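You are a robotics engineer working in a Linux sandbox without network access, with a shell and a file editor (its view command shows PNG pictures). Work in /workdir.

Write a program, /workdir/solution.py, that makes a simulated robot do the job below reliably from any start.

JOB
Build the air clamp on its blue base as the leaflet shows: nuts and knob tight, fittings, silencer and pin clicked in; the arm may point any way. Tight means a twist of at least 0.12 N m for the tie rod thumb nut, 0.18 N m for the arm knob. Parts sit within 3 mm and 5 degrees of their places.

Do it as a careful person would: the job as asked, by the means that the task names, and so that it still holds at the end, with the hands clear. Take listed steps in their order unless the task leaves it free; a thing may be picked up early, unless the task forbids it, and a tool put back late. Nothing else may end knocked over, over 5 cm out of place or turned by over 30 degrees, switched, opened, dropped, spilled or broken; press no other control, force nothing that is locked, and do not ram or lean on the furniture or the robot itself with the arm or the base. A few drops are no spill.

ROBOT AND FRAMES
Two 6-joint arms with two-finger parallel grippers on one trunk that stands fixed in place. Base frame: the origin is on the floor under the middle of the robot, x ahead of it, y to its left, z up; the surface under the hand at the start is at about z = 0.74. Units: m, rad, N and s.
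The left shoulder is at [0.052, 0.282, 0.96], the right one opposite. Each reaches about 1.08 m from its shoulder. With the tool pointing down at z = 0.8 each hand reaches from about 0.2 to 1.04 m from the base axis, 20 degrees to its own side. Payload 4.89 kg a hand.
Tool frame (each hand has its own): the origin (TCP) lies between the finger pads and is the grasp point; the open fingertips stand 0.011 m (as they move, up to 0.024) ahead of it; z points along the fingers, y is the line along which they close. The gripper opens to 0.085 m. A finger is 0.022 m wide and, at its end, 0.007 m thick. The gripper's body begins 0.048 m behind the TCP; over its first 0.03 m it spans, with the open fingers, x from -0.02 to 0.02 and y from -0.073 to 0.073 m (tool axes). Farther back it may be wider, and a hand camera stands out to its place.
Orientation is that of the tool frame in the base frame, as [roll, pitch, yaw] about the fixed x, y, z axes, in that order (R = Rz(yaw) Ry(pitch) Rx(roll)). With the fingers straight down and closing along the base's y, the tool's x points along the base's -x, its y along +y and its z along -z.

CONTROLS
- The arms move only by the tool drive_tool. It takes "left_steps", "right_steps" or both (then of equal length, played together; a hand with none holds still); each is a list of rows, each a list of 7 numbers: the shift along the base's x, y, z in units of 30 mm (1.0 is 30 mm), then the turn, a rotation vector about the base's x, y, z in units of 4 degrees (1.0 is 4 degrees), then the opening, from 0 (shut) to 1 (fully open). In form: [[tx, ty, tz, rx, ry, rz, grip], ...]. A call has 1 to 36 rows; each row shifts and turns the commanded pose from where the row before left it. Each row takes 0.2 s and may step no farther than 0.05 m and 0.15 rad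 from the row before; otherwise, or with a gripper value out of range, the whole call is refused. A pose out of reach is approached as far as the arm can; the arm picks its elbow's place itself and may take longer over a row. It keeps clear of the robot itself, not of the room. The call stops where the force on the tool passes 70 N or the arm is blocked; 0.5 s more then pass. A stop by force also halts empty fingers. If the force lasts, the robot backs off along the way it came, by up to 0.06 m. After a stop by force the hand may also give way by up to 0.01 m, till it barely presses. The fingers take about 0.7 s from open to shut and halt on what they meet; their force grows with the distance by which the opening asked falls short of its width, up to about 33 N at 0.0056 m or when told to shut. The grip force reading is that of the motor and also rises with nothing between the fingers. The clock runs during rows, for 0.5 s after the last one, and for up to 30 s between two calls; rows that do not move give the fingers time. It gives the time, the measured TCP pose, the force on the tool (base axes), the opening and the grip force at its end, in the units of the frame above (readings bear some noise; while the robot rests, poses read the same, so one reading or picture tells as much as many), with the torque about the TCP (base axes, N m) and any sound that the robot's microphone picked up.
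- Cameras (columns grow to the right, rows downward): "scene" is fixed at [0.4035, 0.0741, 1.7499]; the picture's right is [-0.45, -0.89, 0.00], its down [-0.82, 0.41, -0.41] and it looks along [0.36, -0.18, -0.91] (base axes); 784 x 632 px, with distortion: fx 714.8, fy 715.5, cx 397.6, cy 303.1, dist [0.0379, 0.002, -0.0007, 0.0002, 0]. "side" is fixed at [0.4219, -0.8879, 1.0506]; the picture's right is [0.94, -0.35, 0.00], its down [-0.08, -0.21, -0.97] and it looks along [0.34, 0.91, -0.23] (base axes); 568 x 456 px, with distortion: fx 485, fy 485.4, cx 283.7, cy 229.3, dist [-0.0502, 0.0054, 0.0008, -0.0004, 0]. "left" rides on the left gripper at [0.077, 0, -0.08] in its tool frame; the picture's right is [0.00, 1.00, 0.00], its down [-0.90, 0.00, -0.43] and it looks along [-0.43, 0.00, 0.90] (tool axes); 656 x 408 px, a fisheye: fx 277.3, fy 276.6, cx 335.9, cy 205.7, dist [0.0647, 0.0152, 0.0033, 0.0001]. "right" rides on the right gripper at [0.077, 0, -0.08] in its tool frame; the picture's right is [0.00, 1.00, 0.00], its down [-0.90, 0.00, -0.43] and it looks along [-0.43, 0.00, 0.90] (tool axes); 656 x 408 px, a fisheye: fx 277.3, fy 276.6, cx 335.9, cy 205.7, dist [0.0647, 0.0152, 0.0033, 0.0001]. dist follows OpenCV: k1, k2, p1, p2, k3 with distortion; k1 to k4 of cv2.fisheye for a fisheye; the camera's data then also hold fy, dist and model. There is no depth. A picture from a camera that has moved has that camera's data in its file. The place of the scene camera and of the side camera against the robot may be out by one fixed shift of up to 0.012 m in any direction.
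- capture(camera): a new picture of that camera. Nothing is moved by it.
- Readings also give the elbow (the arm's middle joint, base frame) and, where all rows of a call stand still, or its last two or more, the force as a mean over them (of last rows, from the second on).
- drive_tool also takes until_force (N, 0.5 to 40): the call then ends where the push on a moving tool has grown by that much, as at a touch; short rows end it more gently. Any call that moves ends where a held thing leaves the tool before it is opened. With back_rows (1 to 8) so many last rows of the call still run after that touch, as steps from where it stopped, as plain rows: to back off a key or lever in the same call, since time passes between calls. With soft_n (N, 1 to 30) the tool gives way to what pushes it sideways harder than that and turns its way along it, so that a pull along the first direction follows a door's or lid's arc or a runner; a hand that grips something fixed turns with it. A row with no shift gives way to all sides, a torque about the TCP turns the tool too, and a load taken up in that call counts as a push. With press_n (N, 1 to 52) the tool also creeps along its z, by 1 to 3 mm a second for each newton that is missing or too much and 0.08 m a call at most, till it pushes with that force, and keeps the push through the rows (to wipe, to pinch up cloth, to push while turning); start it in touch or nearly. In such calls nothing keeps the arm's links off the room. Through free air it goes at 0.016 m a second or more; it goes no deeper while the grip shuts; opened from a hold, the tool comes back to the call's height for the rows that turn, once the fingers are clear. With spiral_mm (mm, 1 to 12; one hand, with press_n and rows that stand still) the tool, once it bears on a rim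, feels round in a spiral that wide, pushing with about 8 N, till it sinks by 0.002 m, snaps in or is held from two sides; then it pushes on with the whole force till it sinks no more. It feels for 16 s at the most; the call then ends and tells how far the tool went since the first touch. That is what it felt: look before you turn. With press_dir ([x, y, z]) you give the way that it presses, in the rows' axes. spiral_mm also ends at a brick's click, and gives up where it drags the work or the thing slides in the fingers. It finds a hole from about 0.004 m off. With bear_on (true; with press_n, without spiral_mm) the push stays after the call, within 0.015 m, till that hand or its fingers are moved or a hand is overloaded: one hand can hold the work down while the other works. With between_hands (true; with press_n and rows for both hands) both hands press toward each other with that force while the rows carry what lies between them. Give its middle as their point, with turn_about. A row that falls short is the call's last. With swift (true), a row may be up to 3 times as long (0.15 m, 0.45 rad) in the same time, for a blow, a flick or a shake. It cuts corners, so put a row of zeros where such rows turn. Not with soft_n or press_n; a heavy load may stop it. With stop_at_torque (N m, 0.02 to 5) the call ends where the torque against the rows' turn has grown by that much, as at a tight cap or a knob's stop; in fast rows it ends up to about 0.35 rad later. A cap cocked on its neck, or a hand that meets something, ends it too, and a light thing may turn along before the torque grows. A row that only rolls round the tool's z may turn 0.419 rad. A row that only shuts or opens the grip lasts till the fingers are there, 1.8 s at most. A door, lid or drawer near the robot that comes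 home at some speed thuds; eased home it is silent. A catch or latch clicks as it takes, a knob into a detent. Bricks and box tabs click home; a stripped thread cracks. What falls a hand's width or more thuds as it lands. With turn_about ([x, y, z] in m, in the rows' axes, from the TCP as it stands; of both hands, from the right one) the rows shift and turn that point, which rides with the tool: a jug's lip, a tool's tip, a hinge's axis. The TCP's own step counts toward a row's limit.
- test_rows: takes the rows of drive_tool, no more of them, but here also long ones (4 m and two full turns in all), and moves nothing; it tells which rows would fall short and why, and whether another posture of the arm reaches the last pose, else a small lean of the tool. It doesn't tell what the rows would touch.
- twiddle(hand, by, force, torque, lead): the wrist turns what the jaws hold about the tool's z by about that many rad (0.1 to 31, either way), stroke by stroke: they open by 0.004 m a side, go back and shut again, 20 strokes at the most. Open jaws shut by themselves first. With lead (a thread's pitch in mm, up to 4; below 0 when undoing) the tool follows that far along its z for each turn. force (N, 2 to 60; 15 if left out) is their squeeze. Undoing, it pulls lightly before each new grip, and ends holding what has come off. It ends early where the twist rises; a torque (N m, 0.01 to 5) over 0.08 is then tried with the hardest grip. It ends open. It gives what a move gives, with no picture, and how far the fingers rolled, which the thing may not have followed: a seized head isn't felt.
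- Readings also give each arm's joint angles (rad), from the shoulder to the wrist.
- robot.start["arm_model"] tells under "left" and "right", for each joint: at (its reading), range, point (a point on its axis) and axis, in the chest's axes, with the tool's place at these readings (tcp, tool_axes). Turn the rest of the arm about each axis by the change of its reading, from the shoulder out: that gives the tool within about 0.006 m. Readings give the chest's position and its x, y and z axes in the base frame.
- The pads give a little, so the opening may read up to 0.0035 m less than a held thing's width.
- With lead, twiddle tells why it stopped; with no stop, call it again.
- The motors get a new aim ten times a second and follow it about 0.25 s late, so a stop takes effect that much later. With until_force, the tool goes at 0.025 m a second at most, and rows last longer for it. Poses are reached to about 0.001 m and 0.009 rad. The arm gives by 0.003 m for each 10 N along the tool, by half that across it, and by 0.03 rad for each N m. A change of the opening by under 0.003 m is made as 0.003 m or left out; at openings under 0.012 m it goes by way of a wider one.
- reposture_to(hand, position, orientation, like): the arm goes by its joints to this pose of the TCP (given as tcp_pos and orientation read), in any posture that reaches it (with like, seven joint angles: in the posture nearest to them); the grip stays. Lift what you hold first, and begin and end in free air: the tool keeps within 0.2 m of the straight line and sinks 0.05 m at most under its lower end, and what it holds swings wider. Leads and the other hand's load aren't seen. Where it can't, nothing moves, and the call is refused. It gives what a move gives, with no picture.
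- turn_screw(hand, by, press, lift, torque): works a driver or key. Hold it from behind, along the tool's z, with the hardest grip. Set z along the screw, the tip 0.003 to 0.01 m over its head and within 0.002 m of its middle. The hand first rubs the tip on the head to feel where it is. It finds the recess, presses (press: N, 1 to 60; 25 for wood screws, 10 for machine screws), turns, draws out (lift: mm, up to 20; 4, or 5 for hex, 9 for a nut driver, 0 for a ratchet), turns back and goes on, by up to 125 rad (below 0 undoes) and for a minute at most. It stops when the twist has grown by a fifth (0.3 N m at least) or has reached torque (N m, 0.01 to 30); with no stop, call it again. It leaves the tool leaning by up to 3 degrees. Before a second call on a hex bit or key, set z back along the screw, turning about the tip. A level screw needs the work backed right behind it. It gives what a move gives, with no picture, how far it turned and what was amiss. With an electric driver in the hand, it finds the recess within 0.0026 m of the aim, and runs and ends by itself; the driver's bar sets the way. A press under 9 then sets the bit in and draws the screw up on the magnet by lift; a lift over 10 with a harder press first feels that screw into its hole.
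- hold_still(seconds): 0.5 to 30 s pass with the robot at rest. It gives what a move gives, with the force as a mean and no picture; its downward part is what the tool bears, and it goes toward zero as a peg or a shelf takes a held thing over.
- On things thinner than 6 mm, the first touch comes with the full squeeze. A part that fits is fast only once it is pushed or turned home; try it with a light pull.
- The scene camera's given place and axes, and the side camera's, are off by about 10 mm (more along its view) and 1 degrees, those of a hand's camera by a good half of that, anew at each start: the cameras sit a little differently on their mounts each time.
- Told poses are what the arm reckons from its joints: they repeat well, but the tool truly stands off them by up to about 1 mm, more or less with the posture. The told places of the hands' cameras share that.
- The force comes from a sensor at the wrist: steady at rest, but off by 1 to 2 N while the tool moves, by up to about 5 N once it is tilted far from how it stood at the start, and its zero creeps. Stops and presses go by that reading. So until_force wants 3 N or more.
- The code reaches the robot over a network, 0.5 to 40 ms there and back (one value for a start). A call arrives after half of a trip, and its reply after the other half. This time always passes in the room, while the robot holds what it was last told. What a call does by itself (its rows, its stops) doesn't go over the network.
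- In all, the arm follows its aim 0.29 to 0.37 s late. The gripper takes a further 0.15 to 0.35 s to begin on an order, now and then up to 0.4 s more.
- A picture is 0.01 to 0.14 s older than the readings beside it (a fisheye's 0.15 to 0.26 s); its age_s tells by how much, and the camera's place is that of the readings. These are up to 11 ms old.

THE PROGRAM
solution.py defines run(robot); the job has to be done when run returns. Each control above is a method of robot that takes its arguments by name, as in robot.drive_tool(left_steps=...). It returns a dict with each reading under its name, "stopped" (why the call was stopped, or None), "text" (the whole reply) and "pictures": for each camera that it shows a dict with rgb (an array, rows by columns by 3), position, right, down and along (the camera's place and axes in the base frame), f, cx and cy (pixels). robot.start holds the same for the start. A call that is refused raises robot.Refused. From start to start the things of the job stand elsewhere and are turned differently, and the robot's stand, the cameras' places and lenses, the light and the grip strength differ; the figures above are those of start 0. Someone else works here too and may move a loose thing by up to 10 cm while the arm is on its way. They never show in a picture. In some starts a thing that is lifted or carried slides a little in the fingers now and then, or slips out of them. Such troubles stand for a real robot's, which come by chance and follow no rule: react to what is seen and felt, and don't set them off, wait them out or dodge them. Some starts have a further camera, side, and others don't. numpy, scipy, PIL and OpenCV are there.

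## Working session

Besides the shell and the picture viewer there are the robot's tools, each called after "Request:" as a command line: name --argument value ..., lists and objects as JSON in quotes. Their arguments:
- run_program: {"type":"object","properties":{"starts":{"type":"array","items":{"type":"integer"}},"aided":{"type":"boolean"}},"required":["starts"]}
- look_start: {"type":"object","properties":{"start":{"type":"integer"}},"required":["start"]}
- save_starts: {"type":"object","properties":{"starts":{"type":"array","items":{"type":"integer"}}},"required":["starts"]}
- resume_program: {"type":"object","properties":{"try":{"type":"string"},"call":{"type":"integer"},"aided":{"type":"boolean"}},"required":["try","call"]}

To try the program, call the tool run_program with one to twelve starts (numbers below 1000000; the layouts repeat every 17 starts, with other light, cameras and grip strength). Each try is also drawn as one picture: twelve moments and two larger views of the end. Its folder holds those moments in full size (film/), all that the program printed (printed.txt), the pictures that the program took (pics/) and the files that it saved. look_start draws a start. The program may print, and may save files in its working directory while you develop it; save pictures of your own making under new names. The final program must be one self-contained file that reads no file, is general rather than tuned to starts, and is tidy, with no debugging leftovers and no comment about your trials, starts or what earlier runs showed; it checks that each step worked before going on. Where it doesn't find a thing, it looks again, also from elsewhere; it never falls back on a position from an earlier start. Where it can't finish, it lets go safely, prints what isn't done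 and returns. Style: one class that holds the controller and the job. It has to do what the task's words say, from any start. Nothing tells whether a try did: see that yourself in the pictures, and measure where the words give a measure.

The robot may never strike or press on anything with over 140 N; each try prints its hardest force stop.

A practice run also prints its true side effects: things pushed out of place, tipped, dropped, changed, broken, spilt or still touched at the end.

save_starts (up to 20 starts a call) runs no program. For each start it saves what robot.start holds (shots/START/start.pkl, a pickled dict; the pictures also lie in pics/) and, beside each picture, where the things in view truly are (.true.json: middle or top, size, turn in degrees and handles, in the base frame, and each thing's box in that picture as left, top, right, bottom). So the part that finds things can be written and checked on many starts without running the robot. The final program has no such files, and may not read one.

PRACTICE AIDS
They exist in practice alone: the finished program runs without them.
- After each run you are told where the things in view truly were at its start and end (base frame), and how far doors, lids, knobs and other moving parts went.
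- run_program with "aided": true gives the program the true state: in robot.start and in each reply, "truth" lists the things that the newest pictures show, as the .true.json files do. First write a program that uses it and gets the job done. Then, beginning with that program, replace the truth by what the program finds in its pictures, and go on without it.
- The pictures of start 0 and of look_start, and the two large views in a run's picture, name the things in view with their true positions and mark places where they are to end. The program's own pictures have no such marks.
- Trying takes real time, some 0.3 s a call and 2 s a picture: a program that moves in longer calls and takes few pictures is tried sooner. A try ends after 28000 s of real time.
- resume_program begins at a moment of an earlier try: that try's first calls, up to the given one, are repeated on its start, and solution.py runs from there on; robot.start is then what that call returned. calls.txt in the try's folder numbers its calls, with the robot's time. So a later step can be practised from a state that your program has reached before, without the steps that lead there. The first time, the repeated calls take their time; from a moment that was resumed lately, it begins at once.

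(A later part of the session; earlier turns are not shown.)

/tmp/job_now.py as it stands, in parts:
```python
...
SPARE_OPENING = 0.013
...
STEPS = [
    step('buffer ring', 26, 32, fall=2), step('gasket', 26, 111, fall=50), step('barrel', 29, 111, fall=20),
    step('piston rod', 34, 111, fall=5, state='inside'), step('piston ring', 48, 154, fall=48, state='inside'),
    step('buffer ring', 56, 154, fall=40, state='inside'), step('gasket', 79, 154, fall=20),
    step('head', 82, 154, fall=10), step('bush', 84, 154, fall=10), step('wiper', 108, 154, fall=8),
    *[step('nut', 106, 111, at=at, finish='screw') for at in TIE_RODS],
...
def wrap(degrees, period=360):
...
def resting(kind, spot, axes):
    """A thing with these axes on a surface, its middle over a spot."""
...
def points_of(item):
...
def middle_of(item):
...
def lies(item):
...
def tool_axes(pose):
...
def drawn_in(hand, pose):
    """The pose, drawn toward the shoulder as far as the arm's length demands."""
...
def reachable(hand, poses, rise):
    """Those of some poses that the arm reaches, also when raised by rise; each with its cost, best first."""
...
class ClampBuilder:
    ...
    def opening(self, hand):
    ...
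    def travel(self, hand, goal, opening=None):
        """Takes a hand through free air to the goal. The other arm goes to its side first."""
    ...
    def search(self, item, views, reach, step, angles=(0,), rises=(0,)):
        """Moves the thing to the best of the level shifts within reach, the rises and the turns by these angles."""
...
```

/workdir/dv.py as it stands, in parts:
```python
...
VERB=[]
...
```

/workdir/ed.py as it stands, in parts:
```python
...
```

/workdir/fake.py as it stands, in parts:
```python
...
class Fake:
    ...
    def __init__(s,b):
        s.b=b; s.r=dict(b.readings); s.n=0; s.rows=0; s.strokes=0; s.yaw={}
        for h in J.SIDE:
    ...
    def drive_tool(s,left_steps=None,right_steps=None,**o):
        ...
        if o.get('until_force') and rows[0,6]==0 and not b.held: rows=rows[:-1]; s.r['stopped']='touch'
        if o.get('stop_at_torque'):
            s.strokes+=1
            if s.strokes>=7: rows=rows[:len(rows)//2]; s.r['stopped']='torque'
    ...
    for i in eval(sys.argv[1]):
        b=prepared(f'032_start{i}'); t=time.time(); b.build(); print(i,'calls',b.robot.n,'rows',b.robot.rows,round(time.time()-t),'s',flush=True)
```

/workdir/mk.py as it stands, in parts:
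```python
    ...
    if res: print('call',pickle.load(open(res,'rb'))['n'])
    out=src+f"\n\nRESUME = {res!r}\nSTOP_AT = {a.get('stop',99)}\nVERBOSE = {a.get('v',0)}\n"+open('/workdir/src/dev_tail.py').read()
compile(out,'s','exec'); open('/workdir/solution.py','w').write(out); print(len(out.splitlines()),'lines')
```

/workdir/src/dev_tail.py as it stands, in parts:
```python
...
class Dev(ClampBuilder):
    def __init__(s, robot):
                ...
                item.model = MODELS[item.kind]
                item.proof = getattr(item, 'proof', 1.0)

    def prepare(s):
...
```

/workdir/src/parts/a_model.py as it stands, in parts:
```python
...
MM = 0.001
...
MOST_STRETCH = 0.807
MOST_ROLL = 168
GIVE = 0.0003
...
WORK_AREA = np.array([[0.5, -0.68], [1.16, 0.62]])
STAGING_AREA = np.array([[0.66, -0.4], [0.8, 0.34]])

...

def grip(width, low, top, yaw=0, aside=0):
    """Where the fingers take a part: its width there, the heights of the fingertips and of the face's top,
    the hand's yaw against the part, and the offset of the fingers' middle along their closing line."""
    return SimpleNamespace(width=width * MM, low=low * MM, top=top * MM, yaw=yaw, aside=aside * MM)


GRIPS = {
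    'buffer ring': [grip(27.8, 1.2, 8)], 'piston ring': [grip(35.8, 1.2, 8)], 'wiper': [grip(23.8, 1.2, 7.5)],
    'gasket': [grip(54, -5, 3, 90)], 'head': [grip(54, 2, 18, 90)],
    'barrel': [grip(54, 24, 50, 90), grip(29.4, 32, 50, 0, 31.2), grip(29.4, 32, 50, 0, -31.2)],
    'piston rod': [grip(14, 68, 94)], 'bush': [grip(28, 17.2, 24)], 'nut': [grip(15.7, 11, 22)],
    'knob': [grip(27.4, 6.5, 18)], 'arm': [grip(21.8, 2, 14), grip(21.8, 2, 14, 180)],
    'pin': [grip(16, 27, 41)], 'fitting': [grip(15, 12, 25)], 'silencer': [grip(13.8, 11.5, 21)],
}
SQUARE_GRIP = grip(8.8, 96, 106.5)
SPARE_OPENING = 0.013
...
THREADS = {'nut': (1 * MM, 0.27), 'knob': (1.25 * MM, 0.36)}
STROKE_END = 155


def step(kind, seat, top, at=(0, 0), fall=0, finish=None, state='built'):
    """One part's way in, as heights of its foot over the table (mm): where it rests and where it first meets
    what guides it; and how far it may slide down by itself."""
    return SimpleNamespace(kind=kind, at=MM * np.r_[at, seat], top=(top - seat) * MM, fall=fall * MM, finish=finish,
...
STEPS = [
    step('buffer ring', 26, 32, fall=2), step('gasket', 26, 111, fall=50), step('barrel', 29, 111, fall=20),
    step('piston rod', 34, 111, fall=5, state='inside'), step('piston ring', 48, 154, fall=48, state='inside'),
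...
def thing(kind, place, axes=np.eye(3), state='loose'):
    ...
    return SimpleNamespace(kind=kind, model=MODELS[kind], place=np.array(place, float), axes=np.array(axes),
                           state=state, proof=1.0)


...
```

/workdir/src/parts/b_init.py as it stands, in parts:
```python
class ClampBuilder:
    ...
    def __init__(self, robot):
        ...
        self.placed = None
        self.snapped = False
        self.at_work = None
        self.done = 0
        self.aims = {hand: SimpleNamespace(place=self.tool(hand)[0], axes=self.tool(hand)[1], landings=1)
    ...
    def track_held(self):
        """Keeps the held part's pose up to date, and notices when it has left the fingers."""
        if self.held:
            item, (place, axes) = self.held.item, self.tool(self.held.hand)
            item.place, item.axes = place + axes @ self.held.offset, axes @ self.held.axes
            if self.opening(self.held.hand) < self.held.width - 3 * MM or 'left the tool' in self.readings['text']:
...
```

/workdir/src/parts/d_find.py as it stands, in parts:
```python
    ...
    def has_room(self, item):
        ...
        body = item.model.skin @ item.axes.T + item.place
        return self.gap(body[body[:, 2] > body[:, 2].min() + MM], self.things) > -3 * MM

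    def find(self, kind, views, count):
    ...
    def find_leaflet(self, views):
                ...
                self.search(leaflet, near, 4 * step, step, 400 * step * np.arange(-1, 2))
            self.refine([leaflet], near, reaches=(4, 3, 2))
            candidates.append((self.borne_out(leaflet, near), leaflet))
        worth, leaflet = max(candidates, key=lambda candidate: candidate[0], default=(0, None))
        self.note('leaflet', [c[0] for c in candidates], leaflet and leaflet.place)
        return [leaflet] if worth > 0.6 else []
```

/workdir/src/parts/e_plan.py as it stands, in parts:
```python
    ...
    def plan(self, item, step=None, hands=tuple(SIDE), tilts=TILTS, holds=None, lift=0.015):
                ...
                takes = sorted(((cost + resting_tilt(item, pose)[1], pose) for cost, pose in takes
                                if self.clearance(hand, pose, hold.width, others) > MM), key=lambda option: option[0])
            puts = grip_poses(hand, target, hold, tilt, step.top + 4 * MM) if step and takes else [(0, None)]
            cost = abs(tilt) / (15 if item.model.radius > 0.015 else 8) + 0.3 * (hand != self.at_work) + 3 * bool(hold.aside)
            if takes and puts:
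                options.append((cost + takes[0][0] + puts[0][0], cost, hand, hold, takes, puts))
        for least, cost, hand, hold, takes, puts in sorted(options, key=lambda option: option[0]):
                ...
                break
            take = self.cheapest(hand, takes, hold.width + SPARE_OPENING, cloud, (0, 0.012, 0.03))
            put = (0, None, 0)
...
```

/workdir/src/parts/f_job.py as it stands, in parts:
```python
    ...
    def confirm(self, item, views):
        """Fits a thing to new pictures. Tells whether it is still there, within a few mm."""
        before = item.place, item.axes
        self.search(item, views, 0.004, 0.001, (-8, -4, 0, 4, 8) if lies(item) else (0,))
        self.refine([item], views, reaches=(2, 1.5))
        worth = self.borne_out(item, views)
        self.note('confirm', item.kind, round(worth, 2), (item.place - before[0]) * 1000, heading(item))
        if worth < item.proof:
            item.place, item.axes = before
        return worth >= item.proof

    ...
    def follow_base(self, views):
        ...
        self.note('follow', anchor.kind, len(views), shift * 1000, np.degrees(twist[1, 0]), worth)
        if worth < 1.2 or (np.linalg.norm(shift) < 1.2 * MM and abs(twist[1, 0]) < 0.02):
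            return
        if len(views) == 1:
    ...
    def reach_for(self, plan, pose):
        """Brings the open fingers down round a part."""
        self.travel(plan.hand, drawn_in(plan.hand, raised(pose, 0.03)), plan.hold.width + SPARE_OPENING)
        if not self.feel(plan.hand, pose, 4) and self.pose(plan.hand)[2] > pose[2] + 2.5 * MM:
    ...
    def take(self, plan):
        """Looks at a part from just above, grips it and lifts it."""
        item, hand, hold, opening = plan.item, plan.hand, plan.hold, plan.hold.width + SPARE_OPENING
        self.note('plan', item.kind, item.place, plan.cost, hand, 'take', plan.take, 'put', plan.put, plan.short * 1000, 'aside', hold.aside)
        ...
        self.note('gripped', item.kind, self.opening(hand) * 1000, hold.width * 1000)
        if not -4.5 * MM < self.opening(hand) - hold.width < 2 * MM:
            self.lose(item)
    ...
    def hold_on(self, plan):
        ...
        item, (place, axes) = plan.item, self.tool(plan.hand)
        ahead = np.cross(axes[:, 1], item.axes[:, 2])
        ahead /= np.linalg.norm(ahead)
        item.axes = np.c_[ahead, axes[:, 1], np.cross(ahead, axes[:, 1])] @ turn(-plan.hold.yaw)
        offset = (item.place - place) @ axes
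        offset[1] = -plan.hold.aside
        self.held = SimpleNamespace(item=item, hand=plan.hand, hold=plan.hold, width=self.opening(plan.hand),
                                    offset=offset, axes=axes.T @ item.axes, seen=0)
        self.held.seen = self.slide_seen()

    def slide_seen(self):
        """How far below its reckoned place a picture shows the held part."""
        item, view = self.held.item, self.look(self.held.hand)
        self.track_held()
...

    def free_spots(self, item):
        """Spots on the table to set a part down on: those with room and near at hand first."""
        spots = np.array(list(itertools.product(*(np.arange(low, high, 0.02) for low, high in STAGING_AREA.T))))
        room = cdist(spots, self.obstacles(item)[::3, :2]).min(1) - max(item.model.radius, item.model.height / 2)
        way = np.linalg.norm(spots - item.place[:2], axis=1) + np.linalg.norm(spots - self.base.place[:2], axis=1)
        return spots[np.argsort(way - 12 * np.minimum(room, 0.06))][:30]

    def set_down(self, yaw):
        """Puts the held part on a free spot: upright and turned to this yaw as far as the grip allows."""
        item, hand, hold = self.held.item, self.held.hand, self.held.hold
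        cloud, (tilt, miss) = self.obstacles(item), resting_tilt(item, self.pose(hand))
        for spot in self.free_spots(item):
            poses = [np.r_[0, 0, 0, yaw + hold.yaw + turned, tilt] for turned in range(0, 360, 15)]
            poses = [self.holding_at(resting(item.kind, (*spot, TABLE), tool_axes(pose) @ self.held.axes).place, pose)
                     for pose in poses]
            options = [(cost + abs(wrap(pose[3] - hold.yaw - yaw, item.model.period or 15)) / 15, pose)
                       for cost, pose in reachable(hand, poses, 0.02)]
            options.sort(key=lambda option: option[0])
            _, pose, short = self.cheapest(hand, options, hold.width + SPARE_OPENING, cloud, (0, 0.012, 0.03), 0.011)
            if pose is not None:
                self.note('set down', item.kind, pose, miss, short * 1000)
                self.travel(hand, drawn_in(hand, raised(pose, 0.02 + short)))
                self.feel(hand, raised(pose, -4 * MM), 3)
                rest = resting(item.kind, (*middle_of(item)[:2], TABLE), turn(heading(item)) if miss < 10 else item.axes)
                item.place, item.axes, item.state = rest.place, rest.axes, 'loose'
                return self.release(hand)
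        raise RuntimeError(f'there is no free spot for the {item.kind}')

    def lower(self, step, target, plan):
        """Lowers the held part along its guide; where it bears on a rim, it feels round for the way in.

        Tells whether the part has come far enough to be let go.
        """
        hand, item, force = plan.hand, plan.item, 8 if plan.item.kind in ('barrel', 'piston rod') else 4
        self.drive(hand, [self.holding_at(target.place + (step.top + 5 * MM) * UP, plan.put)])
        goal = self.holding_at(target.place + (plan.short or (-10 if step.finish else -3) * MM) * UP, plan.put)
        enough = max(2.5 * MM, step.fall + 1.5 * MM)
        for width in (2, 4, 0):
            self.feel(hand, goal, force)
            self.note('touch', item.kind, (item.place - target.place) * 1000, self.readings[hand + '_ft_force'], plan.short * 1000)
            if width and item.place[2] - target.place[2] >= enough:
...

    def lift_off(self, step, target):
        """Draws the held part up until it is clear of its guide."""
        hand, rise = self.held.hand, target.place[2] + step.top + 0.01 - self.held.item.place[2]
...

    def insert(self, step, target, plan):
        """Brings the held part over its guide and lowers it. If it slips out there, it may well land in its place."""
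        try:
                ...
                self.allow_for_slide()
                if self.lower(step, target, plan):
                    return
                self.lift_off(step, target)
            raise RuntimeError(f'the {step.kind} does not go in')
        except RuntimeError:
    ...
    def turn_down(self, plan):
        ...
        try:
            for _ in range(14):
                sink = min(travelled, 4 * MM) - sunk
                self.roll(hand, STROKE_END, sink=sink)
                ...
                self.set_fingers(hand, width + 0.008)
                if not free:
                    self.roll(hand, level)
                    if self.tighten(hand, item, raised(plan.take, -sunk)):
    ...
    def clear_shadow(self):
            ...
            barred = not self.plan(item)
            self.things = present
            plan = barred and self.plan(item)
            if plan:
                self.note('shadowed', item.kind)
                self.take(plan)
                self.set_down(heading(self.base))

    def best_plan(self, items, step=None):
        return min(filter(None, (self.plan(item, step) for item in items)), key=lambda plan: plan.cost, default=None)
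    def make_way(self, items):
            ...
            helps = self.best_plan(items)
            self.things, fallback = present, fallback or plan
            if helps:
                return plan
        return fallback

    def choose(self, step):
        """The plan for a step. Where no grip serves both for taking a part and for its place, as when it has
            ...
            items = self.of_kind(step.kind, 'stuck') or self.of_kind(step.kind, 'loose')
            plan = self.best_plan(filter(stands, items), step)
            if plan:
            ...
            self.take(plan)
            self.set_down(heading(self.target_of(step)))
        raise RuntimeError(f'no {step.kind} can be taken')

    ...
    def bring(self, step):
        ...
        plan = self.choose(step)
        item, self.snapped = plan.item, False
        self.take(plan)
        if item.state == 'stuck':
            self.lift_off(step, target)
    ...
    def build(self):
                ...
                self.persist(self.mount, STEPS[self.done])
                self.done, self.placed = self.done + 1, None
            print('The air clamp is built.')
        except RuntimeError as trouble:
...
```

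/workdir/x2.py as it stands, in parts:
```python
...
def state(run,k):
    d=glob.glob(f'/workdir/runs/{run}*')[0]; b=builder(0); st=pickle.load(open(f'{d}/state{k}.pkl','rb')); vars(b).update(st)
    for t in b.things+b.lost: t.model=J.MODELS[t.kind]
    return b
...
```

View /workdir/v/a.png

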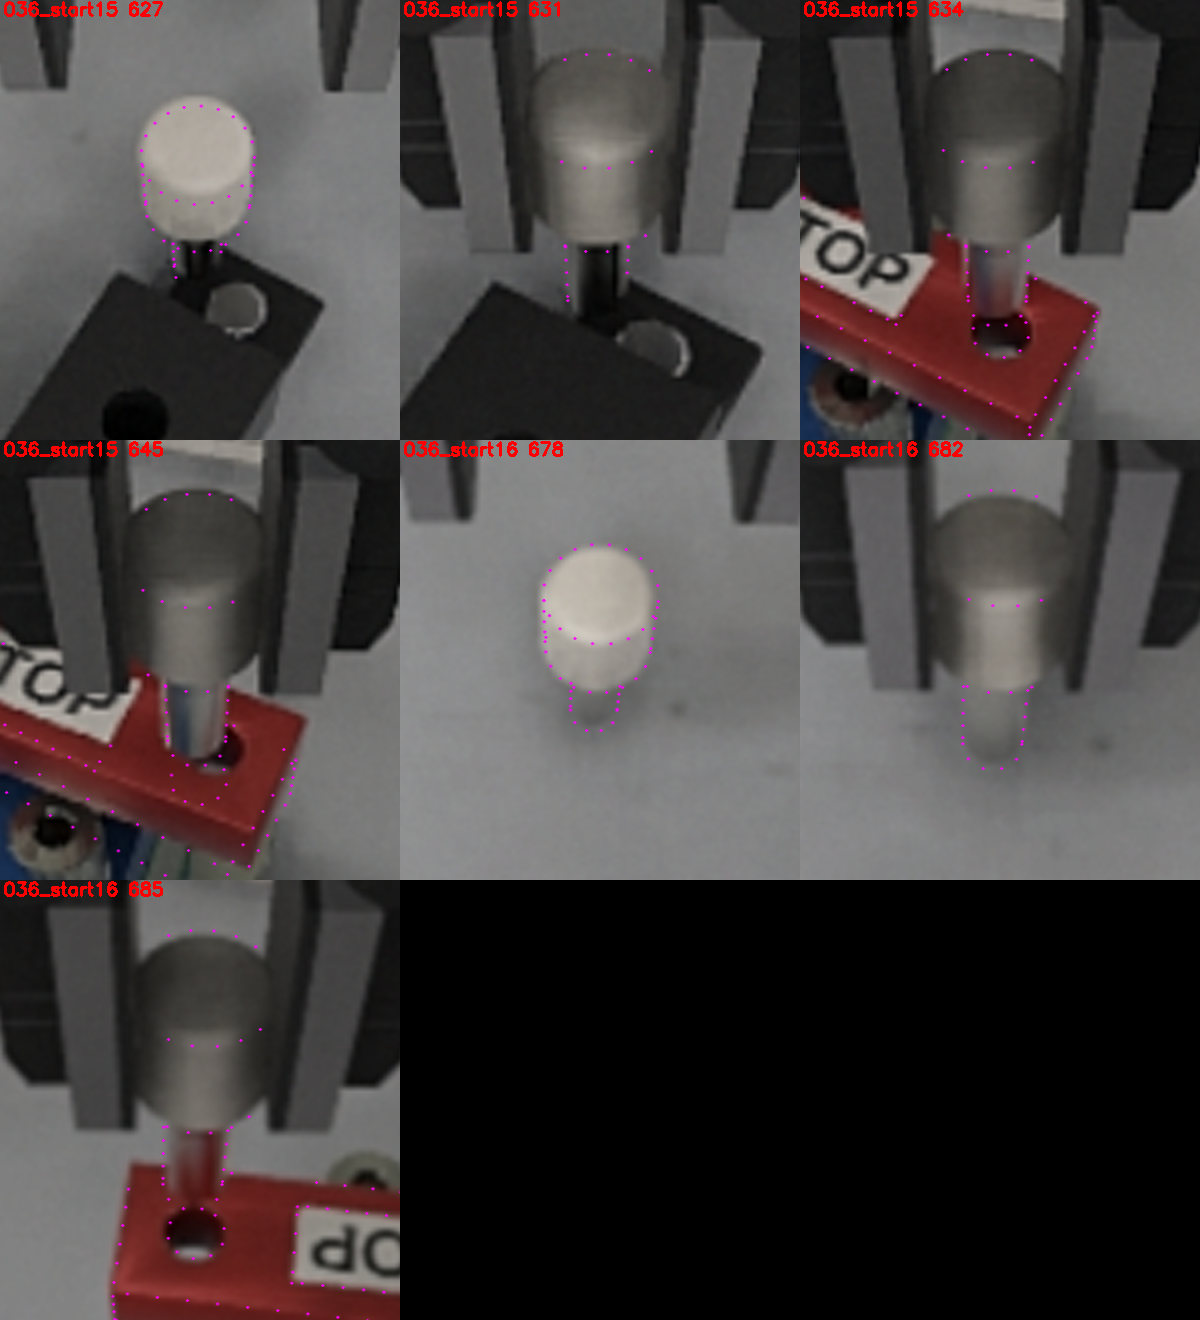

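```bash
cd /workdir; cp -r src/parts src/parts_v036; cat > /tmp/e.py <<'E'
import sys; sys.path.insert(0,'/workdir')
from ed import *
sub('a_model.py',"step('buffer ring', 26, 32, fall=2)","step('buffer ring', 26, 111, fall=2)",
"MOST_ROLL = 168","MOST_ROLL = 172",
"STAGING_AREA = np.array([[0.66, -0.4], [0.8, 0.34]])","STAGING_AREA = np.array([[0.62, -0.4], [0.81, 0.35]])",
"""STROKE_END = 155
""","""STROKE_END = 155
STROKES = 7

# Where the pin is tried round the place that its hole is thought to be at.
PECKS = MM * np.vstack([np.zeros(3)] + [circle(0, 0, 0, radius, 0.85)[:, :3] for radius in (0.9, 1.8)])
""",
"state=state, proof=1.0)","state=state, proof=1.0, moved=False)")
sub('b_init.py',"""        self.snapped = False
""","""        self.snapped = False
        self.tried = []
""")
sub('d_find.py',"""        return self.gap(body[body[:, 2] > body[:, 2].min() + MM], self.things) > -3 * MM
""","""        return self.gap(body[body[:, 2] > body[:, 2].min() + MM], self.things) > -min(3 * MM, item.model.height / 3)
""")
swap('d_find.py',"            self.refine([leaflet], near, reaches=(4, 3, 2))","        worth, leaflet = max(","""            self.refine([leaflet], near, reaches=(4, 3, 2))
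            for aside in np.arange(-0.09, 0.1, 0.015):
                shifted = thing('leaflet', leaflet.place + aside * leaflet.axes[:, 1], leaflet.axes, 'fixed')
                self.search(shifted, near, 0.008, 0.002)
                candidates.append((self.borne_out(shifted, near), shifted))
""")
sub('d_find.py',"self.note('leaflet', [c[0] for c in candidates], leaflet and leaflet.place)","self.note('leaflet', worth, leaflet and leaflet.place)")
sub('e_plan.py',"""            cost = abs(tilt) / (15 if item.model.radius > 0.015 else 8) + 0.3 * (hand != self.at_work) + 3 * bool(hold.aside)
""","""            cost = abs(tilt) / (15 if item.model.radius > 0.015 else 8) + 0.3 * (hand != self.at_work)
            cost += 3 * bool(hold.aside) + self.tried.count((hand, tilt)) * bool(step)
""")
sub('f_job.py','''        """Fits a thing to new pictures. Tells whether it is still there, within a few mm."""
''','''        """Fits a thing to new pictures. Tells whether it is still there, within a few mm.

        The shiny push fits are not placed well from one side, so a small shift of theirs is not believed.
        """
''',"""        if worth < item.proof:
            item.place, item.axes = before
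""","""        unmoved = item.kind in PUSH_FITS and stands(item) and np.linalg.norm(item.place - before[0]) < 2.2 * MM
        if worth < item.proof or unmoved:
            item.place, item.axes = before
""",
"""        if worth < 1.2 or (np.linalg.norm(shift) < 1.2 * MM and abs(twist[1, 0]) < 0.02):
""","""        if worth < 1.2 or (np.linalg.norm(shift) < (1.7 if len(views) == 1 else 1.3) * MM and abs(twist[1, 0]) < 0.02):
""")
swap('f_job.py',"    def free_spots(","        item, hand, hold = self.held.item",'''    def free_spots(self, item, step):
        """Spots on the table to set a part down on: those with room and near at hand first, and before all
        others those from which one grip does its step."""
        spots = np.array(list(itertools.product(*(np.arange(low, high, 0.02) for low, high in STAGING_AREA.T))))
        room = cdist(spots, self.obstacles(item)[::3, :2]).min(1) - max(item.model.radius, item.model.height / 2)
        way = np.linalg.norm(spots - item.place[:2], axis=1) + 2 * np.linalg.norm(spots - self.base.place[:2], axis=1)
        spots = spots[np.argsort(way - 20 * np.minimum(room, 0.05) + 9 * (room < 0.01))][:60]
        for spot in spots if step else ():
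            if self.plan(thing(item.kind, (*spot, TABLE), self.target_of(step).axes), step):
                yield spot
        yield from spots

    def set_down(self, step=None):
        """Puts the held part on a free spot: upright and turned as for its step, as far as the grip allows."""
''')
sub('f_job.py',"""        cloud, (tilt, miss) = self.obstacles(item), resting_tilt(item, self.pose(hand))
        for spot in self.free_spots(item):
""","""        cloud, (tilt, miss) = self.obstacles(item), resting_tilt(item, self.pose(hand))
        yaw = heading(self.target_of(step) if step else self.base)
        for spot in self.free_spots(item, step):
""",
"""                item.place, item.axes, item.state = rest.place, rest.axes, 'loose'
""","""                item.place, item.axes, item.state, item.moved = rest.place, rest.axes, 'loose', True
""",
"""                self.take(plan)
                self.set_down(heading(self.base))
""","""                self.take(plan)
                self.set_down()
""",
"""            self.things, fallback = present, fallback or plan
            if helps:
                return plan
""","""            self.things = present
            if helps:
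                return plan
            if not fallback and not plan.item.moved:
                fallback = plan
""",
"""            self.set_down(heading(self.target_of(step)))
""","""            self.set_down(step if plan.item.kind == step.kind else None)
""",
"""        if self.held:
            self.set_down(heading(self.base))
""","""        if self.held:
            self.set_down()
""",
"""    def lift_off(self, step, target):
""",'''    def peck(self, step, target, plan):
        """Like lower, but tries spots round the hole one by one: a spiral would drag the swivelling arm along."""
        for offset in PECKS:
            above = self.holding_at(target.place + offset + (step.top + 2 * MM) * UP, plan.put)
            self.drive(plan.hand, [np.r_[self.pose(plan.hand)[:2], above[2:]], above], rest=1)
            self.feel(plan.hand, raised(above, -step.top - 10 * MM), 3)
            self.note('touch', 'peck', (plan.item.place - target.place) * 1000, self.readings[plan.hand + '_ft_force'])
            if plan.item.place[2] - target.place[2] < 8 * MM:
                return True
        return False

    def lift_off(self, step, target):
''',
"""                if self.lower(step, target, plan):
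                    return
                self.lift_off(step, target)
""","""                if (self.peck if step.kind == 'pin' else self.lower)(step, target, plan):
                    return self.check_way_up(step, target)
                self.lift_off(step, target)
""",
"""    def insert(self, step, target, plan):
""",'''    def check_way_up(self, step, target):
        """A nut looks the same from both ends, but upside down it slides past the thread."""
        held = self.held
        if step.kind == 'nut' and held.item.place[2] < target.place[2] - 3.5 * MM:
            self.lift_off(step, target)
            held.offset = held.offset + held.item.model.height * held.axes[:, 2]
            held.axes = held.axes @ turn(180, (0, 1, 0))
            self.track_held()
            raise RuntimeError('the nut is upside down')

    def insert(self, step, target, plan):
''',
"""            for _ in range(14):
""","""            for stroke in range(1, 2 * STROKES):
""",
"""                if not free:
""","""                if not free or stroke >= STROKES:
""",
"""        item, self.snapped = plan.item, False
""","""        item, self.snapped = plan.item, False
        self.tried.append((plan.hand, plan.take[4]))
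""",
"""                self.done, self.placed = self.done + 1, None
""","""                self.done, self.placed, self.tried = self.done + 1, None, []
""")
sub('/workdir/src/dev_tail.py',"""                item.proof = getattr(item, 'proof', 1.0)
""","""                item.proof, item.moved = getattr(item, 'proof', 1.0), False
""")
sub('/workdir/x2.py',"t.model=J.MODELS[t.kind]","t.model=J.MODELS[t.kind]; t.moved=False")
E
python /tmp/e.py; cat > y5.py <<'E'
from x1 import *
VERB.append(1)
for s in eval(sys.argv[1]):
    b,V=views(f'036_start{s}',0,68); shot(f'036_start{s}',min(int(f.split('_')[-1][:-4]) for f in glob.glob(f'runs/036_start{s}/my_*.pkl') if int(f.split('_')[-1][:-4])>68),b)
    old=b.of_kind('leaflet')[0]; b.things=b.things[:1]; t=time.time(); b.find_leaflet(V); print(s,old.place,time.time()-t); b.find('gasket',V,2); print([t.place for t in b.things[1:]])
E
(python y5.py "[14,10,13]" > /tmp/a.txt 2>&1 &) ; timeout 500 sed -i "s/032_start{i}/{sys.argv[2]}_start{i}/" fake.py; python fake.py "[10,11,14]" 036 2>&1 | grep -v '!! reach' | cut -c1-200; cat /tmp/a.txt
```

```text
   10 TROUBLE the nut is upside down
   10 set down nut [ 0.72  -0.02   0.775 14.917  0.   ] 20.0 0
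   10 TROUBLE the nut is upside down
   10 set down nut [ 0.779 -0.14   0.776 14.917  3.   ] 20.000002091309796 0
   10 TROUBLE the nut is upside down
   10 set down nut [ 0.798  0.119  0.776 29.917  5.   ] 20.0 0
   10 TROUBLE the nut is upside down
   10 set down nut [ 0.718  0.059  0.777 29.917 18.   ] 20.0 0
   10 set down nut [  0.786   0.128   0.753 149.917 -60.   ] 10.000000019516563 9.755514104423042
   10 set down nut [  0.805   0.119   0.768 -15.083   0.   ] 10.000000019516932 0
   10 set down nut [  0.805   0.119   0.768 -15.083   0.   ] 10.000000019516918 0
   10 set down nut [  0.805   0.119   0.768 -15.083   0.   ] 10.000000019516861 0
   10 set down nut [  0.805   0.119   0.768 -15.083   0.   ] 10.000000019516861 0
   10 set down nut [  0.805   0.119   0.768 -15.083   0.   ] 10.000000019516861 0
   10 TROUBLE no nut can be taken
   10 set down nut [  0.805   0.119   0.768 -15.083   0.   ] 10.000000019517003 0
   10 set down nut [  0.805   0.119   0.768 -15.083   0.   ] 10.000000019516975 0
   10 set down nut [  0.805   0.119   0.768 -15.083   0.   ] 10.000000019516989 0
   10 set down nut [  0.805   0.119   0.768 -15.083   0.   ] 10.000000019516975 0
   10 set down nut [  0.805   0.119   0.768 -15.083   0.   ] 10.000000019516975 0
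   10 set down nut [  0.805   0.119   0.768 -15.083   0.   ] 10.000000019516975 0
   10 TROUBLE no nut can be taken
   10 set down nut [  0.805   0.119   0.768 -15.083   0.   ] 10.000000019517117 0
   10 set down nut [  0.805   0.119   0.768 -15.083   0.   ] 10.000000019517088 0
   10 set down nut [  0.805   0.119   0.768 -15.083   0.   ] 10.000000019517103 0
   10 set down nut [  0.805   0.119   0.768 -15.083   0.   ] 10.000000019517117 0
   10 set down nut [  0.805   0.119   0.768 -15.083   0.   ] 10.000000019517103 0
   10 set down nut [  0.805   0.119   0.768 -15.083   0.   ] 10.000000019517103 0
   10 TROUBLE no nut can be taken
Stopped, as no nut can be taken. Not done: nut, nut, nut, nut, arm, knob, silencer, fitting, fitting, pin
10 calls 340 rows 2329 246 s
   0 set down buffer ring [  0.66    0.08    0.765 -15.004   0.   ] 1.4787793334710982e-06 0
   10 TROUBLE the nut is upside down
   10 set down nut [ 0.72  -0.08   0.775 14.996  0.   ] 20.0 0
   10 TROUBLE the nut is upside down
   10 set down nut [ 0.739 -0.16   0.776 14.996  3.   ] 20.000000853773656 0
   10 TROUBLE the nut is upside down
   10 set down nut [ 0.718 -0.001  0.776 29.996  5.   ] 20.0 0
   10 TROUBLE the nut is upside down
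   10 set down nut [  0.801   0.079   0.776 -45.004  -5.   ] 20.000000853773656 0
   10 set down nut [  0.716  -0.064   0.753 104.996 -60.   ] 10.000000008647945 9.75551410542835
   10 set down nut [  0.735  -0.089   0.771 149.996  44.   ] 0.0 8.949677228858274
   10 TROUBLE the nut is upside down
   10 set down nut [ 0.717 -0.081  0.776 14.996  7.   ] 20.000001478779325 0
   10 set down nut [  0.716  -0.064   0.753 104.996 -60.   ] 10.00000000000037 9.755514106228155
   10 set down nut [  0.735  -0.089   0.771 149.996  44.   ] 8.537736462515939e-07 8.949677231343106
   10 TROUBLE the nut is upside down
   10 set down nut [ 0.72  -0.08   0.775 14.996  0.   ] 20.00000120741828 0
   10 set down nut [  0.716  -0.064   0.753 104.996 -60.   ] 10.00000000000017 9.755514106228155
   10 set down nut [  0.735  -0.089   0.771 149.996  44.   ] 0.0 8.949677231343077
   10 TROUBLE the nut is upside down
Stopped, as the nut is upside down. Not done: nut, nut, nut, nut, arm, knob, silencer, fitting, fitting, pin
   10 set down nut [ 0.716 -0.081  0.777 14.996 10.   ] 20.0 0
11 calls 283 rows 2704 128 s
   10 TROUBLE the nut is upside down
   10 set down nut [ 0.72  -0.08   0.775 15.008  0.   ] 20.0 0
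   10 TROUBLE the nut is upside down
   10 set down nut [ 0.739 -0.16   0.776 15.008  3.   ] 20.0 0
   10 TROUBLE the nut is upside down
   10 set down nut [ 0.798 -0.181  0.776 15.008  5.   ] 20.0 0
   10 TROUBLE the nut is upside down
   10 set down nut [ 0.722  0.001  0.776 30.008 -5.   ] 20.00000120741828 0
   10 set down nut [  0.716  -0.064   0.753 105.008 -60.   ] 10.000000013177967 9.75551410500913
   10 set down nut [  0.715  -0.061   0.766 105.008 -60.   ] 1.7075472925031877e-06 0
   10 TROUBLE the nut is upside down
   10 set down nut [ 0.717 -0.081  0.776 15.008  7.   ] 20.0 0
   10 set down nut [  0.716  -0.064   0.753 105.008 -60.   ] 10.000000000000284 9.755514106228155
   10 set down nut [  0.715  -0.061   0.766 105.008 -60.   ] 0.0 0
   10 TROUBLE the nut is upside down
   10 set down nut [ 0.72  -0.08   0.775 15.008  0.   ] 20.0 0
   10 set down nut [  0.716  -0.064   0.753 105.008 -60.   ] 10.000000000000313 9.755514106228155
   10 set down nut [  0.715  -0.061   0.766 105.008 -60.   ] 0.0 0
   10 TROUBLE the nut is upside down
Stopped, as the nut is upside down. Not done: nut, nut, nut, nut, arm, knob, silencer, fitting, fitting, pin
   10 set down nut [ 0.716 -0.081  0.777 15.008 10.   ] 20.0 0
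14 calls 269 rows 2345 143 s
leaflet 1.7588083052625667 [ 1.024 -0.014  0.74 ]
14 [1.023 0.043 0.74 ] 1.634002447128296
find gasket [3.0, 2.98, 2.97, 2.95, 0.81, 0.7, 0.67, 0.53]
[array([0.817, 0.24 , 0.754]), array([0.817, 0.24 , 0.754])]
leaflet 1.9730704518304238 [ 1.033 -0.098  0.74 ]
10 [ 1.033 -0.098  0.74 ] 2.592219114303589
find gasket [2.96, 2.87, 1.52, 0.8, 0.78, 0.77, 0.55, 0.44]
[array([0.815, 0.295, 0.754]), array([0.907, 0.292, 0.754])]
leaflet 1.9236071002593549 [1.041 0.142 0.74 ]
13 [1.041 0.141 0.74 ] 2.4814720153808594
find gasket [2.98, 2.93, 2.92, 1.21, 0.85, 0.54, 0.49, 0.47]
[array([0.825, 0.344, 0.754]), array([0.904, 0.344, 0.754])]
```

```bash
cd /workdir; cat > /tmp/e.py <<'E'
import sys; sys.path.insert(0,'/workdir')
from ed import *
sub('d_find.py',"""        return self.gap(body[body[:, 2] > body[:, 2].min() + MM], self.things) > -min(3 * MM, item.model.height / 3)
""","""        known = any(np.linalg.norm(middle_of(item) - middle_of(other)) < 0.8 * item.model.radius
                    for other in self.of_kind(item.kind))
        return not known and self.gap(body[body[:, 2] > body[:, 2].min() + MM], self.things) > -3 * MM
""")
swap('f_job.py',"    def free_spots(","    def lower(",'''    def free_spots(self, item):
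        """Spots on the table to set a part down on: those with room and near at hand first."""
        spots = np.array(list(itertools.product(*(np.arange(low, high, 0.025) for low, high in STAGING_AREA.T))))
        room = cdist(spots, self.obstacles(item)[::3, :2]).min(1) - max(item.model.radius, item.model.height / 2)
        way = np.linalg.norm(spots - item.place[:2], axis=1) + 2 * np.linalg.norm(spots - self.base.place[:2], axis=1)
        return spots[np.argsort(way - 20 * np.minimum(room, 0.05) + 9 * (room < 0.01))][:50]

    def landings(self, yaw):
        """Ways to put the held part on a free spot: (hand's pose, height left to fall, the part as it then rests).

        As far as the grip allows, it is stood up and turned to this yaw; lying, its foot points away from the robot.
        """
        item, hand, hold = self.held.item, self.held.hand, self.held.hold
        cloud, (tilt, miss) = self.obstacles(item), resting_tilt(item, self.pose(hand))
        for spot in self.free_spots(item):
            poses = [np.r_[0, 0, 0, yaw + hold.yaw + turned, tilt] for turned in range(0, 360, 15)]
            poses = [self.holding_at(resting(item.kind, (*spot, TABLE), tool_axes(pose) @ self.held.axes).place, pose)
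                     for pose in poses]
            options = [(cost + abs(wrap(pose[3] - hold.yaw - yaw, item.model.period or 15)) / 15
                        + 3 * (1 + tool_axes(pose)[0] @ self.held.axes[:, 2]), pose)
                       for cost, pose in reachable(hand, poses, 0.02)]
            options.sort(key=lambda option: option[0])
            _, pose, short = self.cheapest(hand, options, hold.width + SPARE_OPENING, cloud, (0, 0.012, 0.03), 0.011)
            if pose is not None:
                axes = turn(pose[3] - hold.yaw) if miss < 10 else tool_axes(pose) @ self.held.axes
                yield pose, short, resting(item.kind, (*spot, TABLE), axes)

    def set_down(self):
        """Puts the held part down, if possible so that the next grip does its step or brings it nearer to upright."""
        def helps(rest):
            plan = self.plan(rest, step if stands(rest) else None)
            return plan and (stands(rest) or resting_tilt(rest, plan.take)[1] < (10 if lies(rest) else 15))

        item, hand = self.held.item, self.held.hand
        step = STEPS[self.done] if STEPS[self.done].kind == item.kind else None
        good, others = itertools.tee(self.landings(heading(self.target_of(step) if step else self.base)))
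        for pose, short, rest in itertools.chain((landing for landing in good if helps(landing[2])), others):
            self.note('set down', item.kind, pose, rest.axes[:, 2], short * 1000)
            self.travel(hand, drawn_in(hand, raised(pose, 0.02 + short)))
            self.feel(hand, raised(pose, -4 * MM), 3)
            item.place, item.axes, item.state, item.moved = rest.place, rest.axes, 'loose', True
            return self.release(hand)
        raise RuntimeError(f'there is no free spot for the {item.kind}')

''')
sub('f_job.py',"""            self.set_down(step if plan.item.kind == step.kind else None)
""","""            self.set_down()
""")
sub('/workdir/fake.py',"""        if o.get('stop_at_torque'):
""","""        if o.get('until_force') and b.held and J.STEPS[b.done].finish and rows[0,2]<0 and b.held.item.place[2]>.76 and np.linalg.norm((b.held.item.place-b.base.place)[:2])<.07:
            if b.done==13 and not s.flipped: s.flipped=1
            else: rows[:,2]*=(b.held.item.place[2]-b.target_of(J.STEPS[b.done]).place[2])/(-rows[:,2].sum()*.03); s.r['stopped']='touch'
        if o.get('stop_at_torque'):
""","s.strokes=0; s.yaw","s.strokes=s.flipped=0; s.yaw")
E
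python /tmp/e.py; (python fake.py "[12,13,15,16]" 036 2>&1 | grep -v '!! reach' | cut -c1-200 > /tmp/a.txt &) ; python fake.py "[10,11,14,9]" 036 2>&1 | grep -v '!! reach' | cut -c1-200; cat /tmp/a.txt
```

```text
   13 TROUBLE the nut is upside down
   13 set down nut [ 0.793  0.124  0.777 29.917 18.   ] [ 0.  0. -1.] 0
   13 set down nut [  0.745   0.109   0.753 -90.083 -60.   ] [ 0.001  1.    -0.   ] 9.755514101841886
   13 set down nut [  0.755   0.117   0.766  59.917 -60.   ] [0. 0. 1.] 0
The air clamp is built.
10 calls 470 rows 3773 79 s
   0 set down buffer ring [  0.645   0.075   0.765 -15.004   0.   ] [0. 0. 1.] 0
   13 TROUBLE the nut is upside down
   13 set down nut [ 0.795  0.075  0.775 29.996  0.   ] [ 0.  0. -1.] 0
   13 set down nut [   0.787    0.086    0.753 -120.004  -60.   ] [ 0.5    0.866 -0.   ] 9.755514104400172
   13 set down nut [  0.805   0.092   0.766  59.996 -60.   ] [0. 0. 1.] 0
The air clamp is built.
11 calls 479 rows 3856 85 s
   13 TROUBLE the nut is upside down
   13 set down nut [ 0.795  0.075  0.775 30.008  0.   ] [ 0.  0. -1.] 0
   13 set down nut [   0.787    0.086    0.753 -119.992  -60.   ] [ 0.5    0.866 -0.   ] 9.75551410569447
   13 set down nut [  0.805   0.092   0.766  60.008 -60.   ] [0. 0. 1.] 0
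The air clamp is built.
14 calls 472 rows 3713 71 s
   13 TROUBLE the nut is upside down
   13 set down nut [  0.772   0.188   0.753 149.974 -60.   ] [ 0.866 -0.5   -0.   ] 9.755514104134718
   13 set down nut [  0.804   0.191   0.767  59.974 -60.   ] [0. 0. 1.] 0
The air clamp is built.
9 calls 463 rows 3711 54 s
```

```bash
cd /workdir; cat /tmp/a.txt | grep calls; cat > y6.py <<'E'
from fake import *
rng=np.random.default_rng(1); b=prepared('036_start14'); base=b.base; mode=sys.argv[1]
def scene(y,k):
    base.place[1]=y; b.things=[base,J.thing('leaflet',[1.05,y,.74],J.turn(-57,(0,1,0)),'fixed')]
    for st in J.STEPS[:k]: b.things.append(b.target_of(st))
if mode=='big':
  for kind in ('barrel','head','arm'):
    bad=[];N=0
    while N<60:
        y=rng.choice([.04,-.01,-.06,-.11,-.16]); scene(y,0)
        it=J.thing(kind,[rng.uniform(.94,1.0),y+rng.uniform(-.13,.13),.74],J.turn(rng.uniform(-180,180)))
        if b.gap(J.points_of(it),b.things)<.015: continue
        N+=1; b.things.append(it)
        if not b.plan(it): bad.append((y,round(it.place[0],3),round(it.place[1]-y,3),round(J.heading(it))))
    print(kind,len(bad),'of',N,[tuple(map(float,x)) for x in bad],flush=True)
else:
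  for kind,k,tip in (('nut',11,90),('nut',11,0),('fitting',17,None),('knob',15,0),('piston ring',4,0),('wiper',9,0)):
    bad=[];N=0
    while N<40:
        y=rng.choice([.04,-.01,-.06,-.11,-.16]); scene(y,k)
        it=J.resting(kind,np.array([rng.uniform(.74,1.02),y+rng.uniform(-.14,.14),.74]),J.turn(rng.uniform(-180,180))@J.turn(-(J.MODELS[kind].lying if tip is None else tip),(0,1,0)))
        if b.gap(J.points_of(it),b.things)<.0: continue
        N+=1; b.things.append(it)
        if not b.plan(it): m=J.middle_of(it); bad.append((y,round(m[0],3),round(m[1]-y,3),round(J.heading(it)),round(1000*b.gap(J.points_of(it),b.things[:1]))))
    print(kind,tip,len(bad),'of',N,[tuple(map(float,x)) for x in bad],flush=True)
E
(timeout 550 python y6.py big > /tmp/a.txt 2>&1 &) ; timeout 550 python y6.py small; cat /tmp/a.txt
```

```text
12 calls 465 rows 3619 81 s
13 calls 471 rows 3713 75 s
15 calls 464 rows 3847 69 s
16 calls 468 rows 3629 64 s
nut 90 16 of 40 [(0.04, 0.867, -0.102, -35.0, 26.0), (-0.01, 0.943, 0.012, -80.0, 25.0), (0.04, 0.915, 0.077, 41.0, 3.0), (-0.06, 0.931, 0.08, -111.0, 15.0), (-0.11, 0.919, 0.085, 167.0, 16.0), (-0.06, 0.972, 0.108, 58.0, 64.0), (-0.11, 0.943, 0.043, -25.0, 22.0), (-0.01, 0.892, -0.085, 179.0, 13.0), (-0.16, 0.954, 0.055, -134.0, 32.0), (-0.16, 0.962, 0.073, 35.0, 41.0), (-0.11, 0.997, 0.053, 0.0, 78.0), (-0.06, 0.877, -0.08, -132.0, 3.0), (-0.16, 1.017, 0.072, -50.0, 96.0), (-0.11, 0.993, -0.135, -71.0, 98.0), (-0.01, 1.02, -0.067, 126.0, 99.0), (-0.01, 0.966, 0.036, -49.0, 45.0)]
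nut 0 2 of 40 [(-0.16, 0.929, 0.02, -123.0, 13.0), (-0.16, 0.922, 0.024, -156.0, 6.0)]
fitting None 17 of 40 [(0.04, 0.926, -0.095, -21.0, 30.0), (0.04, 0.973, -0.04, 160.0, 38.0), (-0.11, 0.967, 0.134, -109.0, 65.0), (-0.06, 0.768, -0.007, 50.0, 1.0), (-0.06, 1.016, -0.026, -72.0, 101.0), (-0.01, 0.968, -0.009, -82.0, 53.0), (-0.11, 1.005, 0.129, 53.0, 112.0), (-0.11, 0.802, -0.093, 150.0, 13.0), (-0.06, 0.895, 0.119, -179.0, 48.0), (-0.01, 1.01, 0.074, 75.0, 95.0), (-0.06, 0.965, -0.064, 46.0, 51.0), (-0.16, 0.99, -0.023, -85.0, 74.0), (-0.01, 0.821, 0.079, -173.0, 5.0), (-0.06, 0.932, -0.048, 38.0, 18.0), (-0.01, 1.002, 0.113, 77.0, 99.0), (-0.16, 0.929, 0.061, 27.0, 16.0), (0.04, 0.885, -0.104, 9.0, 30.0)]
knob 0 1 of 40 [(-0.16, 0.944, -0.019, -80.0, 23.0)]
piston ring 0 2 of 40 [(-0.01, 0.933, -0.045, 154.0, 7.0), (0.04, 0.951, -0.04, 93.0, 25.0)]
wiper 0 3 of 40 [(-0.01, 0.937, 0.013, -13.0, 17.0), (-0.16, 0.952, 0.023, 15.0, 32.0), (-0.01, 0.948, 0.009, 171.0, 28.0)]
barrel 0 of 60 []
head 27 of 60 [(-0.06, 0.981, -0.044, 38.0), (-0.16, 0.981, 0.057, 27.0), (0.04, 0.971, -0.097, 9.0), (-0.06, 0.992, -0.03, 1.0), (-0.16, 0.987, -0.036, 15.0), (-0.01, 0.956, 0.127, -39.0), (-0.01, 0.963, -0.068, -167.0), (-0.06, 0.991, -0.018, -179.0), (0.04, 0.976, 0.008, -20.0), (-0.01, 0.962, -0.1, 9.0), (-0.06, 0.988, 0.102, 172.0), (-0.01, 0.99, 0.113, -19.0), (-0.16, 0.984, -0.018, -80.0), (-0.01, 0.992, 0.096, -14.0), (-0.01, 0.967, -0.101, 16.0), (-0.16, 0.98, 0.111, -164.0), (-0.16, 0.994, 0.105, -171.0), (-0.16, 0.975, 0.101, 1.0), (-0.01, 0.996, 0.117, -5.0), (-0.06, 0.979, -0.129, 4.0), (0.04, 0.985, 0.11, -31.0), (-0.16, 0.978, 0.016, 65.0), (0.04, 0.96, -0.01, -7.0), (-0.01, 0.99, 0.03, 4.0), (-0.01, 0.976, 0.02, 176.0), (-0.01, 0.971, 0.071, 103.0), (0.04, 0.985, -0.037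, 93.0)]
arm 26 of 60 [(-0.01, 0.943, 0.117, -105.0), (-0.01, 0.986, -0.055, -10.0), (-0.01, 0.982, 0.012, -13.0), (-0.11, 0.954, -0.025, -81.0), (-0.06, 0.977, 0.033, 180.0), (-0.06, 0.958, 0.066, -122.0), (0.04, 0.993, -0.11, 128.0), (-0.06, 0.974, -0.047, 174.0), (-0.01, 0.961, -0.022, -47.0), (-0.16, 0.99, 0.06, 7.0), (0.04, 0.954, 0.053, -108.0), (0.04, 0.974, 0.079, 55.0), (-0.06, 0.988, 0.041, -165.0), (-0.06, 0.973, 0.061, 67.0), (0.04, 0.962, 0.065, -133.0), (-0.01, 0.983, 0.13, -98.0), (0.04, 0.966, 0.069, -96.0), (-0.01, 0.976, -0.076, 105.0), (-0.16, 0.985, 0.021, 15.0), (-0.06, 0.965, 0.005, -44.0), (0.04, 0.98, 0.076, -161.0), (0.04, 0.978, -0.004, -19.0), (0.04, 0.961, 0.02, 55.0), (-0.01, 0.985, 0.009, 171.0), (-0.01, 0.979, 0.017, 86.0), (-0.06, 0.941, 0.116, -126.0)]
```

```bash
cd /workdir; cat > /tmp/e.py <<'E'
import sys; sys.path.insert(0,'/workdir')
from ed import *
swap('a_model.py',"def grip(width, low","GRIPS = {",'''def grip(width, low, top, yaw=0, aside=0):
    """Where the fingers take a part: its width there, the heights of the fingertips and of the face's top,
    the hand's yaw against the part, and the offset of the fingers' middle along their closing line."""
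    return SimpleNamespace(width=width * MM, span=width * MM, low=low * MM, top=top * MM, yaw=yaw, aside=aside * MM)


def askew(hold):
    """The grip turned off square, which spans more. That serves to fetch a part out of a tight place."""
    spans = {slant: hold.width / np.cos(np.radians(slant)) + 0.022 * np.tan(np.radians(abs(slant)))
             for slant in (-12, 12, -25, 25, -45, 45)}
    return [SimpleNamespace(**{**vars(hold), 'yaw': hold.yaw + slant, 'span': span})
            for slant, span in spans.items() if span < 0.072]


''')
sub('e_plan.py',"if self.clearance(hand, pose, hold.width, others) > MM)","if self.clearance(hand, pose, hold.span, others) > MM)",
"cost += 3 * bool(hold.aside) +","cost += 3 * bool(hold.aside) + 0.2 * (hold.span - hold.width) / MM +",
"take = self.cheapest(hand, takes, hold.width + SPARE_OPENING,","take = self.cheapest(hand, takes, hold.span + SPARE_OPENING,")
sub('f_job.py',"drawn_in(plan.hand, raised(pose, 0.03)), plan.hold.width + SPARE_OPENING)","drawn_in(plan.hand, raised(pose, 0.03)), plan.hold.span + SPARE_OPENING)",
"plan.item, plan.hand, plan.hold, plan.hold.width + SPARE_OPENING","plan.item, plan.hand, plan.hold, plan.hold.span + SPARE_OPENING",
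"if not -4.5 * MM < self.opening(hand) - hold.width < 2 * MM:","if not hold.width - 4.5 * MM < self.opening(hand) < hold.span + 2 * MM:",
"""        ahead = np.cross(axes[:, 1], item.axes[:, 2])
        ahead /= np.linalg.norm(ahead)
        item.axes = np.c_[ahead, axes[:, 1], np.cross(ahead, axes[:, 1])] @ turn(-plan.hold.yaw)
        offset = (item.place - place) @ axes
        offset[1] = -plan.hold.aside
        self.held = SimpleNamespace(item=item, hand=plan.hand, hold=plan.hold, width=self.opening(plan.hand),
                                    offset=offset, axes=axes.T @ item.axes, seen=0)
""","""        offset = (item.place - place) @ axes
        if plan.hold.span == plan.hold.width:
            ahead = np.cross(axes[:, 1], item.axes[:, 2])
            ahead /= np.linalg.norm(ahead)
            item.axes = np.c_[ahead, axes[:, 1], np.cross(ahead, axes[:, 1])] @ turn(-plan.hold.yaw)
            offset[1] = -plan.hold.aside
        self.held = SimpleNamespace(item=item, hand=plan.hand, hold=plan.hold, offset=offset, axes=axes.T @ item.axes,
                                    width=min(self.opening(plan.hand), plan.hold.width), seen=0)
""",
"self.cheapest(hand, options, hold.width + SPARE_OPENING, cloud","self.cheapest(hand, options, hold.span + SPARE_OPENING, cloud",
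"""            plan = barred and self.plan(item)
""","""            plan = barred and (self.plan(item) or self.best_plan([item], holds=askew(GRIPS[item.kind][0])))
""")
swap('f_job.py',"    def best_plan(","    def choose(",'''    def best_plan(self, items, **options):
        plans = filter(None, (self.plan(item, **options) for item in items))
        return min(plans, key=lambda plan: plan.cost, default=None)

    def make_way(self, items):
        """A plan that frees one of some hemmed-in parts: by taking a neighbour away, or the part itself askew."""
        present, kind = self.things, items[0].kind
        others = [other for other in present if other.state == 'loose' and other.kind != kind]
        others.sort(key=lambda other: self.gap(points_of(other), items))
        plans = list(filter(None, map(self.plan, others[:4])))
        for plan in plans:
            self.things = [other for other in present if other is not plan.item]
            helps = self.best_plan(items)
            self.things = present
            if helps:
                return plan
        return (self.best_plan(items, holds=askew(GRIPS[kind][0]))
                or next((plan for plan in plans if not plan.item.moved), None))

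''')
sub('f_job.py',"self.best_plan(filter(stands, items), step)","self.best_plan(filter(stands, items), step=step)")
E
python /tmp/e.py; sed -i "s/if not b.plan(it):/if not b.plan(it) and not b.plan(it,holds=J.askew(J.GRIPS[kind][0])):/" y6.py; (timeout 550 python y6.py big > /tmp/a.txt 2>&1 &) ; timeout 550 python y6.py small; cat /tmp/a.txt
```

```text
nut 90 2 of 40 [(-0.11, 0.943, 0.043, -25.0, 22.0), (-0.16, 0.954, 0.055, -134.0, 32.0)]
nut 0 2 of 40 [(-0.16, 0.929, 0.02, -123.0, 13.0), (-0.16, 0.922, 0.024, -156.0, 6.0)]
fitting None 5 of 40 [(0.04, 0.926, -0.095, -21.0, 30.0), (0.04, 0.973, -0.04, 160.0, 38.0), (-0.01, 0.821, 0.079, -173.0, 5.0), (-0.06, 0.932, -0.048, 38.0, 18.0), (-0.16, 0.929, 0.061, 27.0, 16.0)]
knob 0 1 of 40 [(-0.16, 0.944, -0.019, -80.0, 23.0)]
piston ring 0 1 of 40 [(-0.01, 0.933, -0.045, 154.0, 7.0)]
wiper 0 3 of 40 [(-0.01, 0.937, 0.013, -13.0, 17.0), (-0.16, 0.952, 0.023, 15.0, 32.0), (-0.01, 0.948, 0.009, 171.0, 28.0)]
barrel 0 of 60 []
head 1 of 60 [(-0.01, 0.99, 0.113, -19.0)]
arm 0 of 60 []
```

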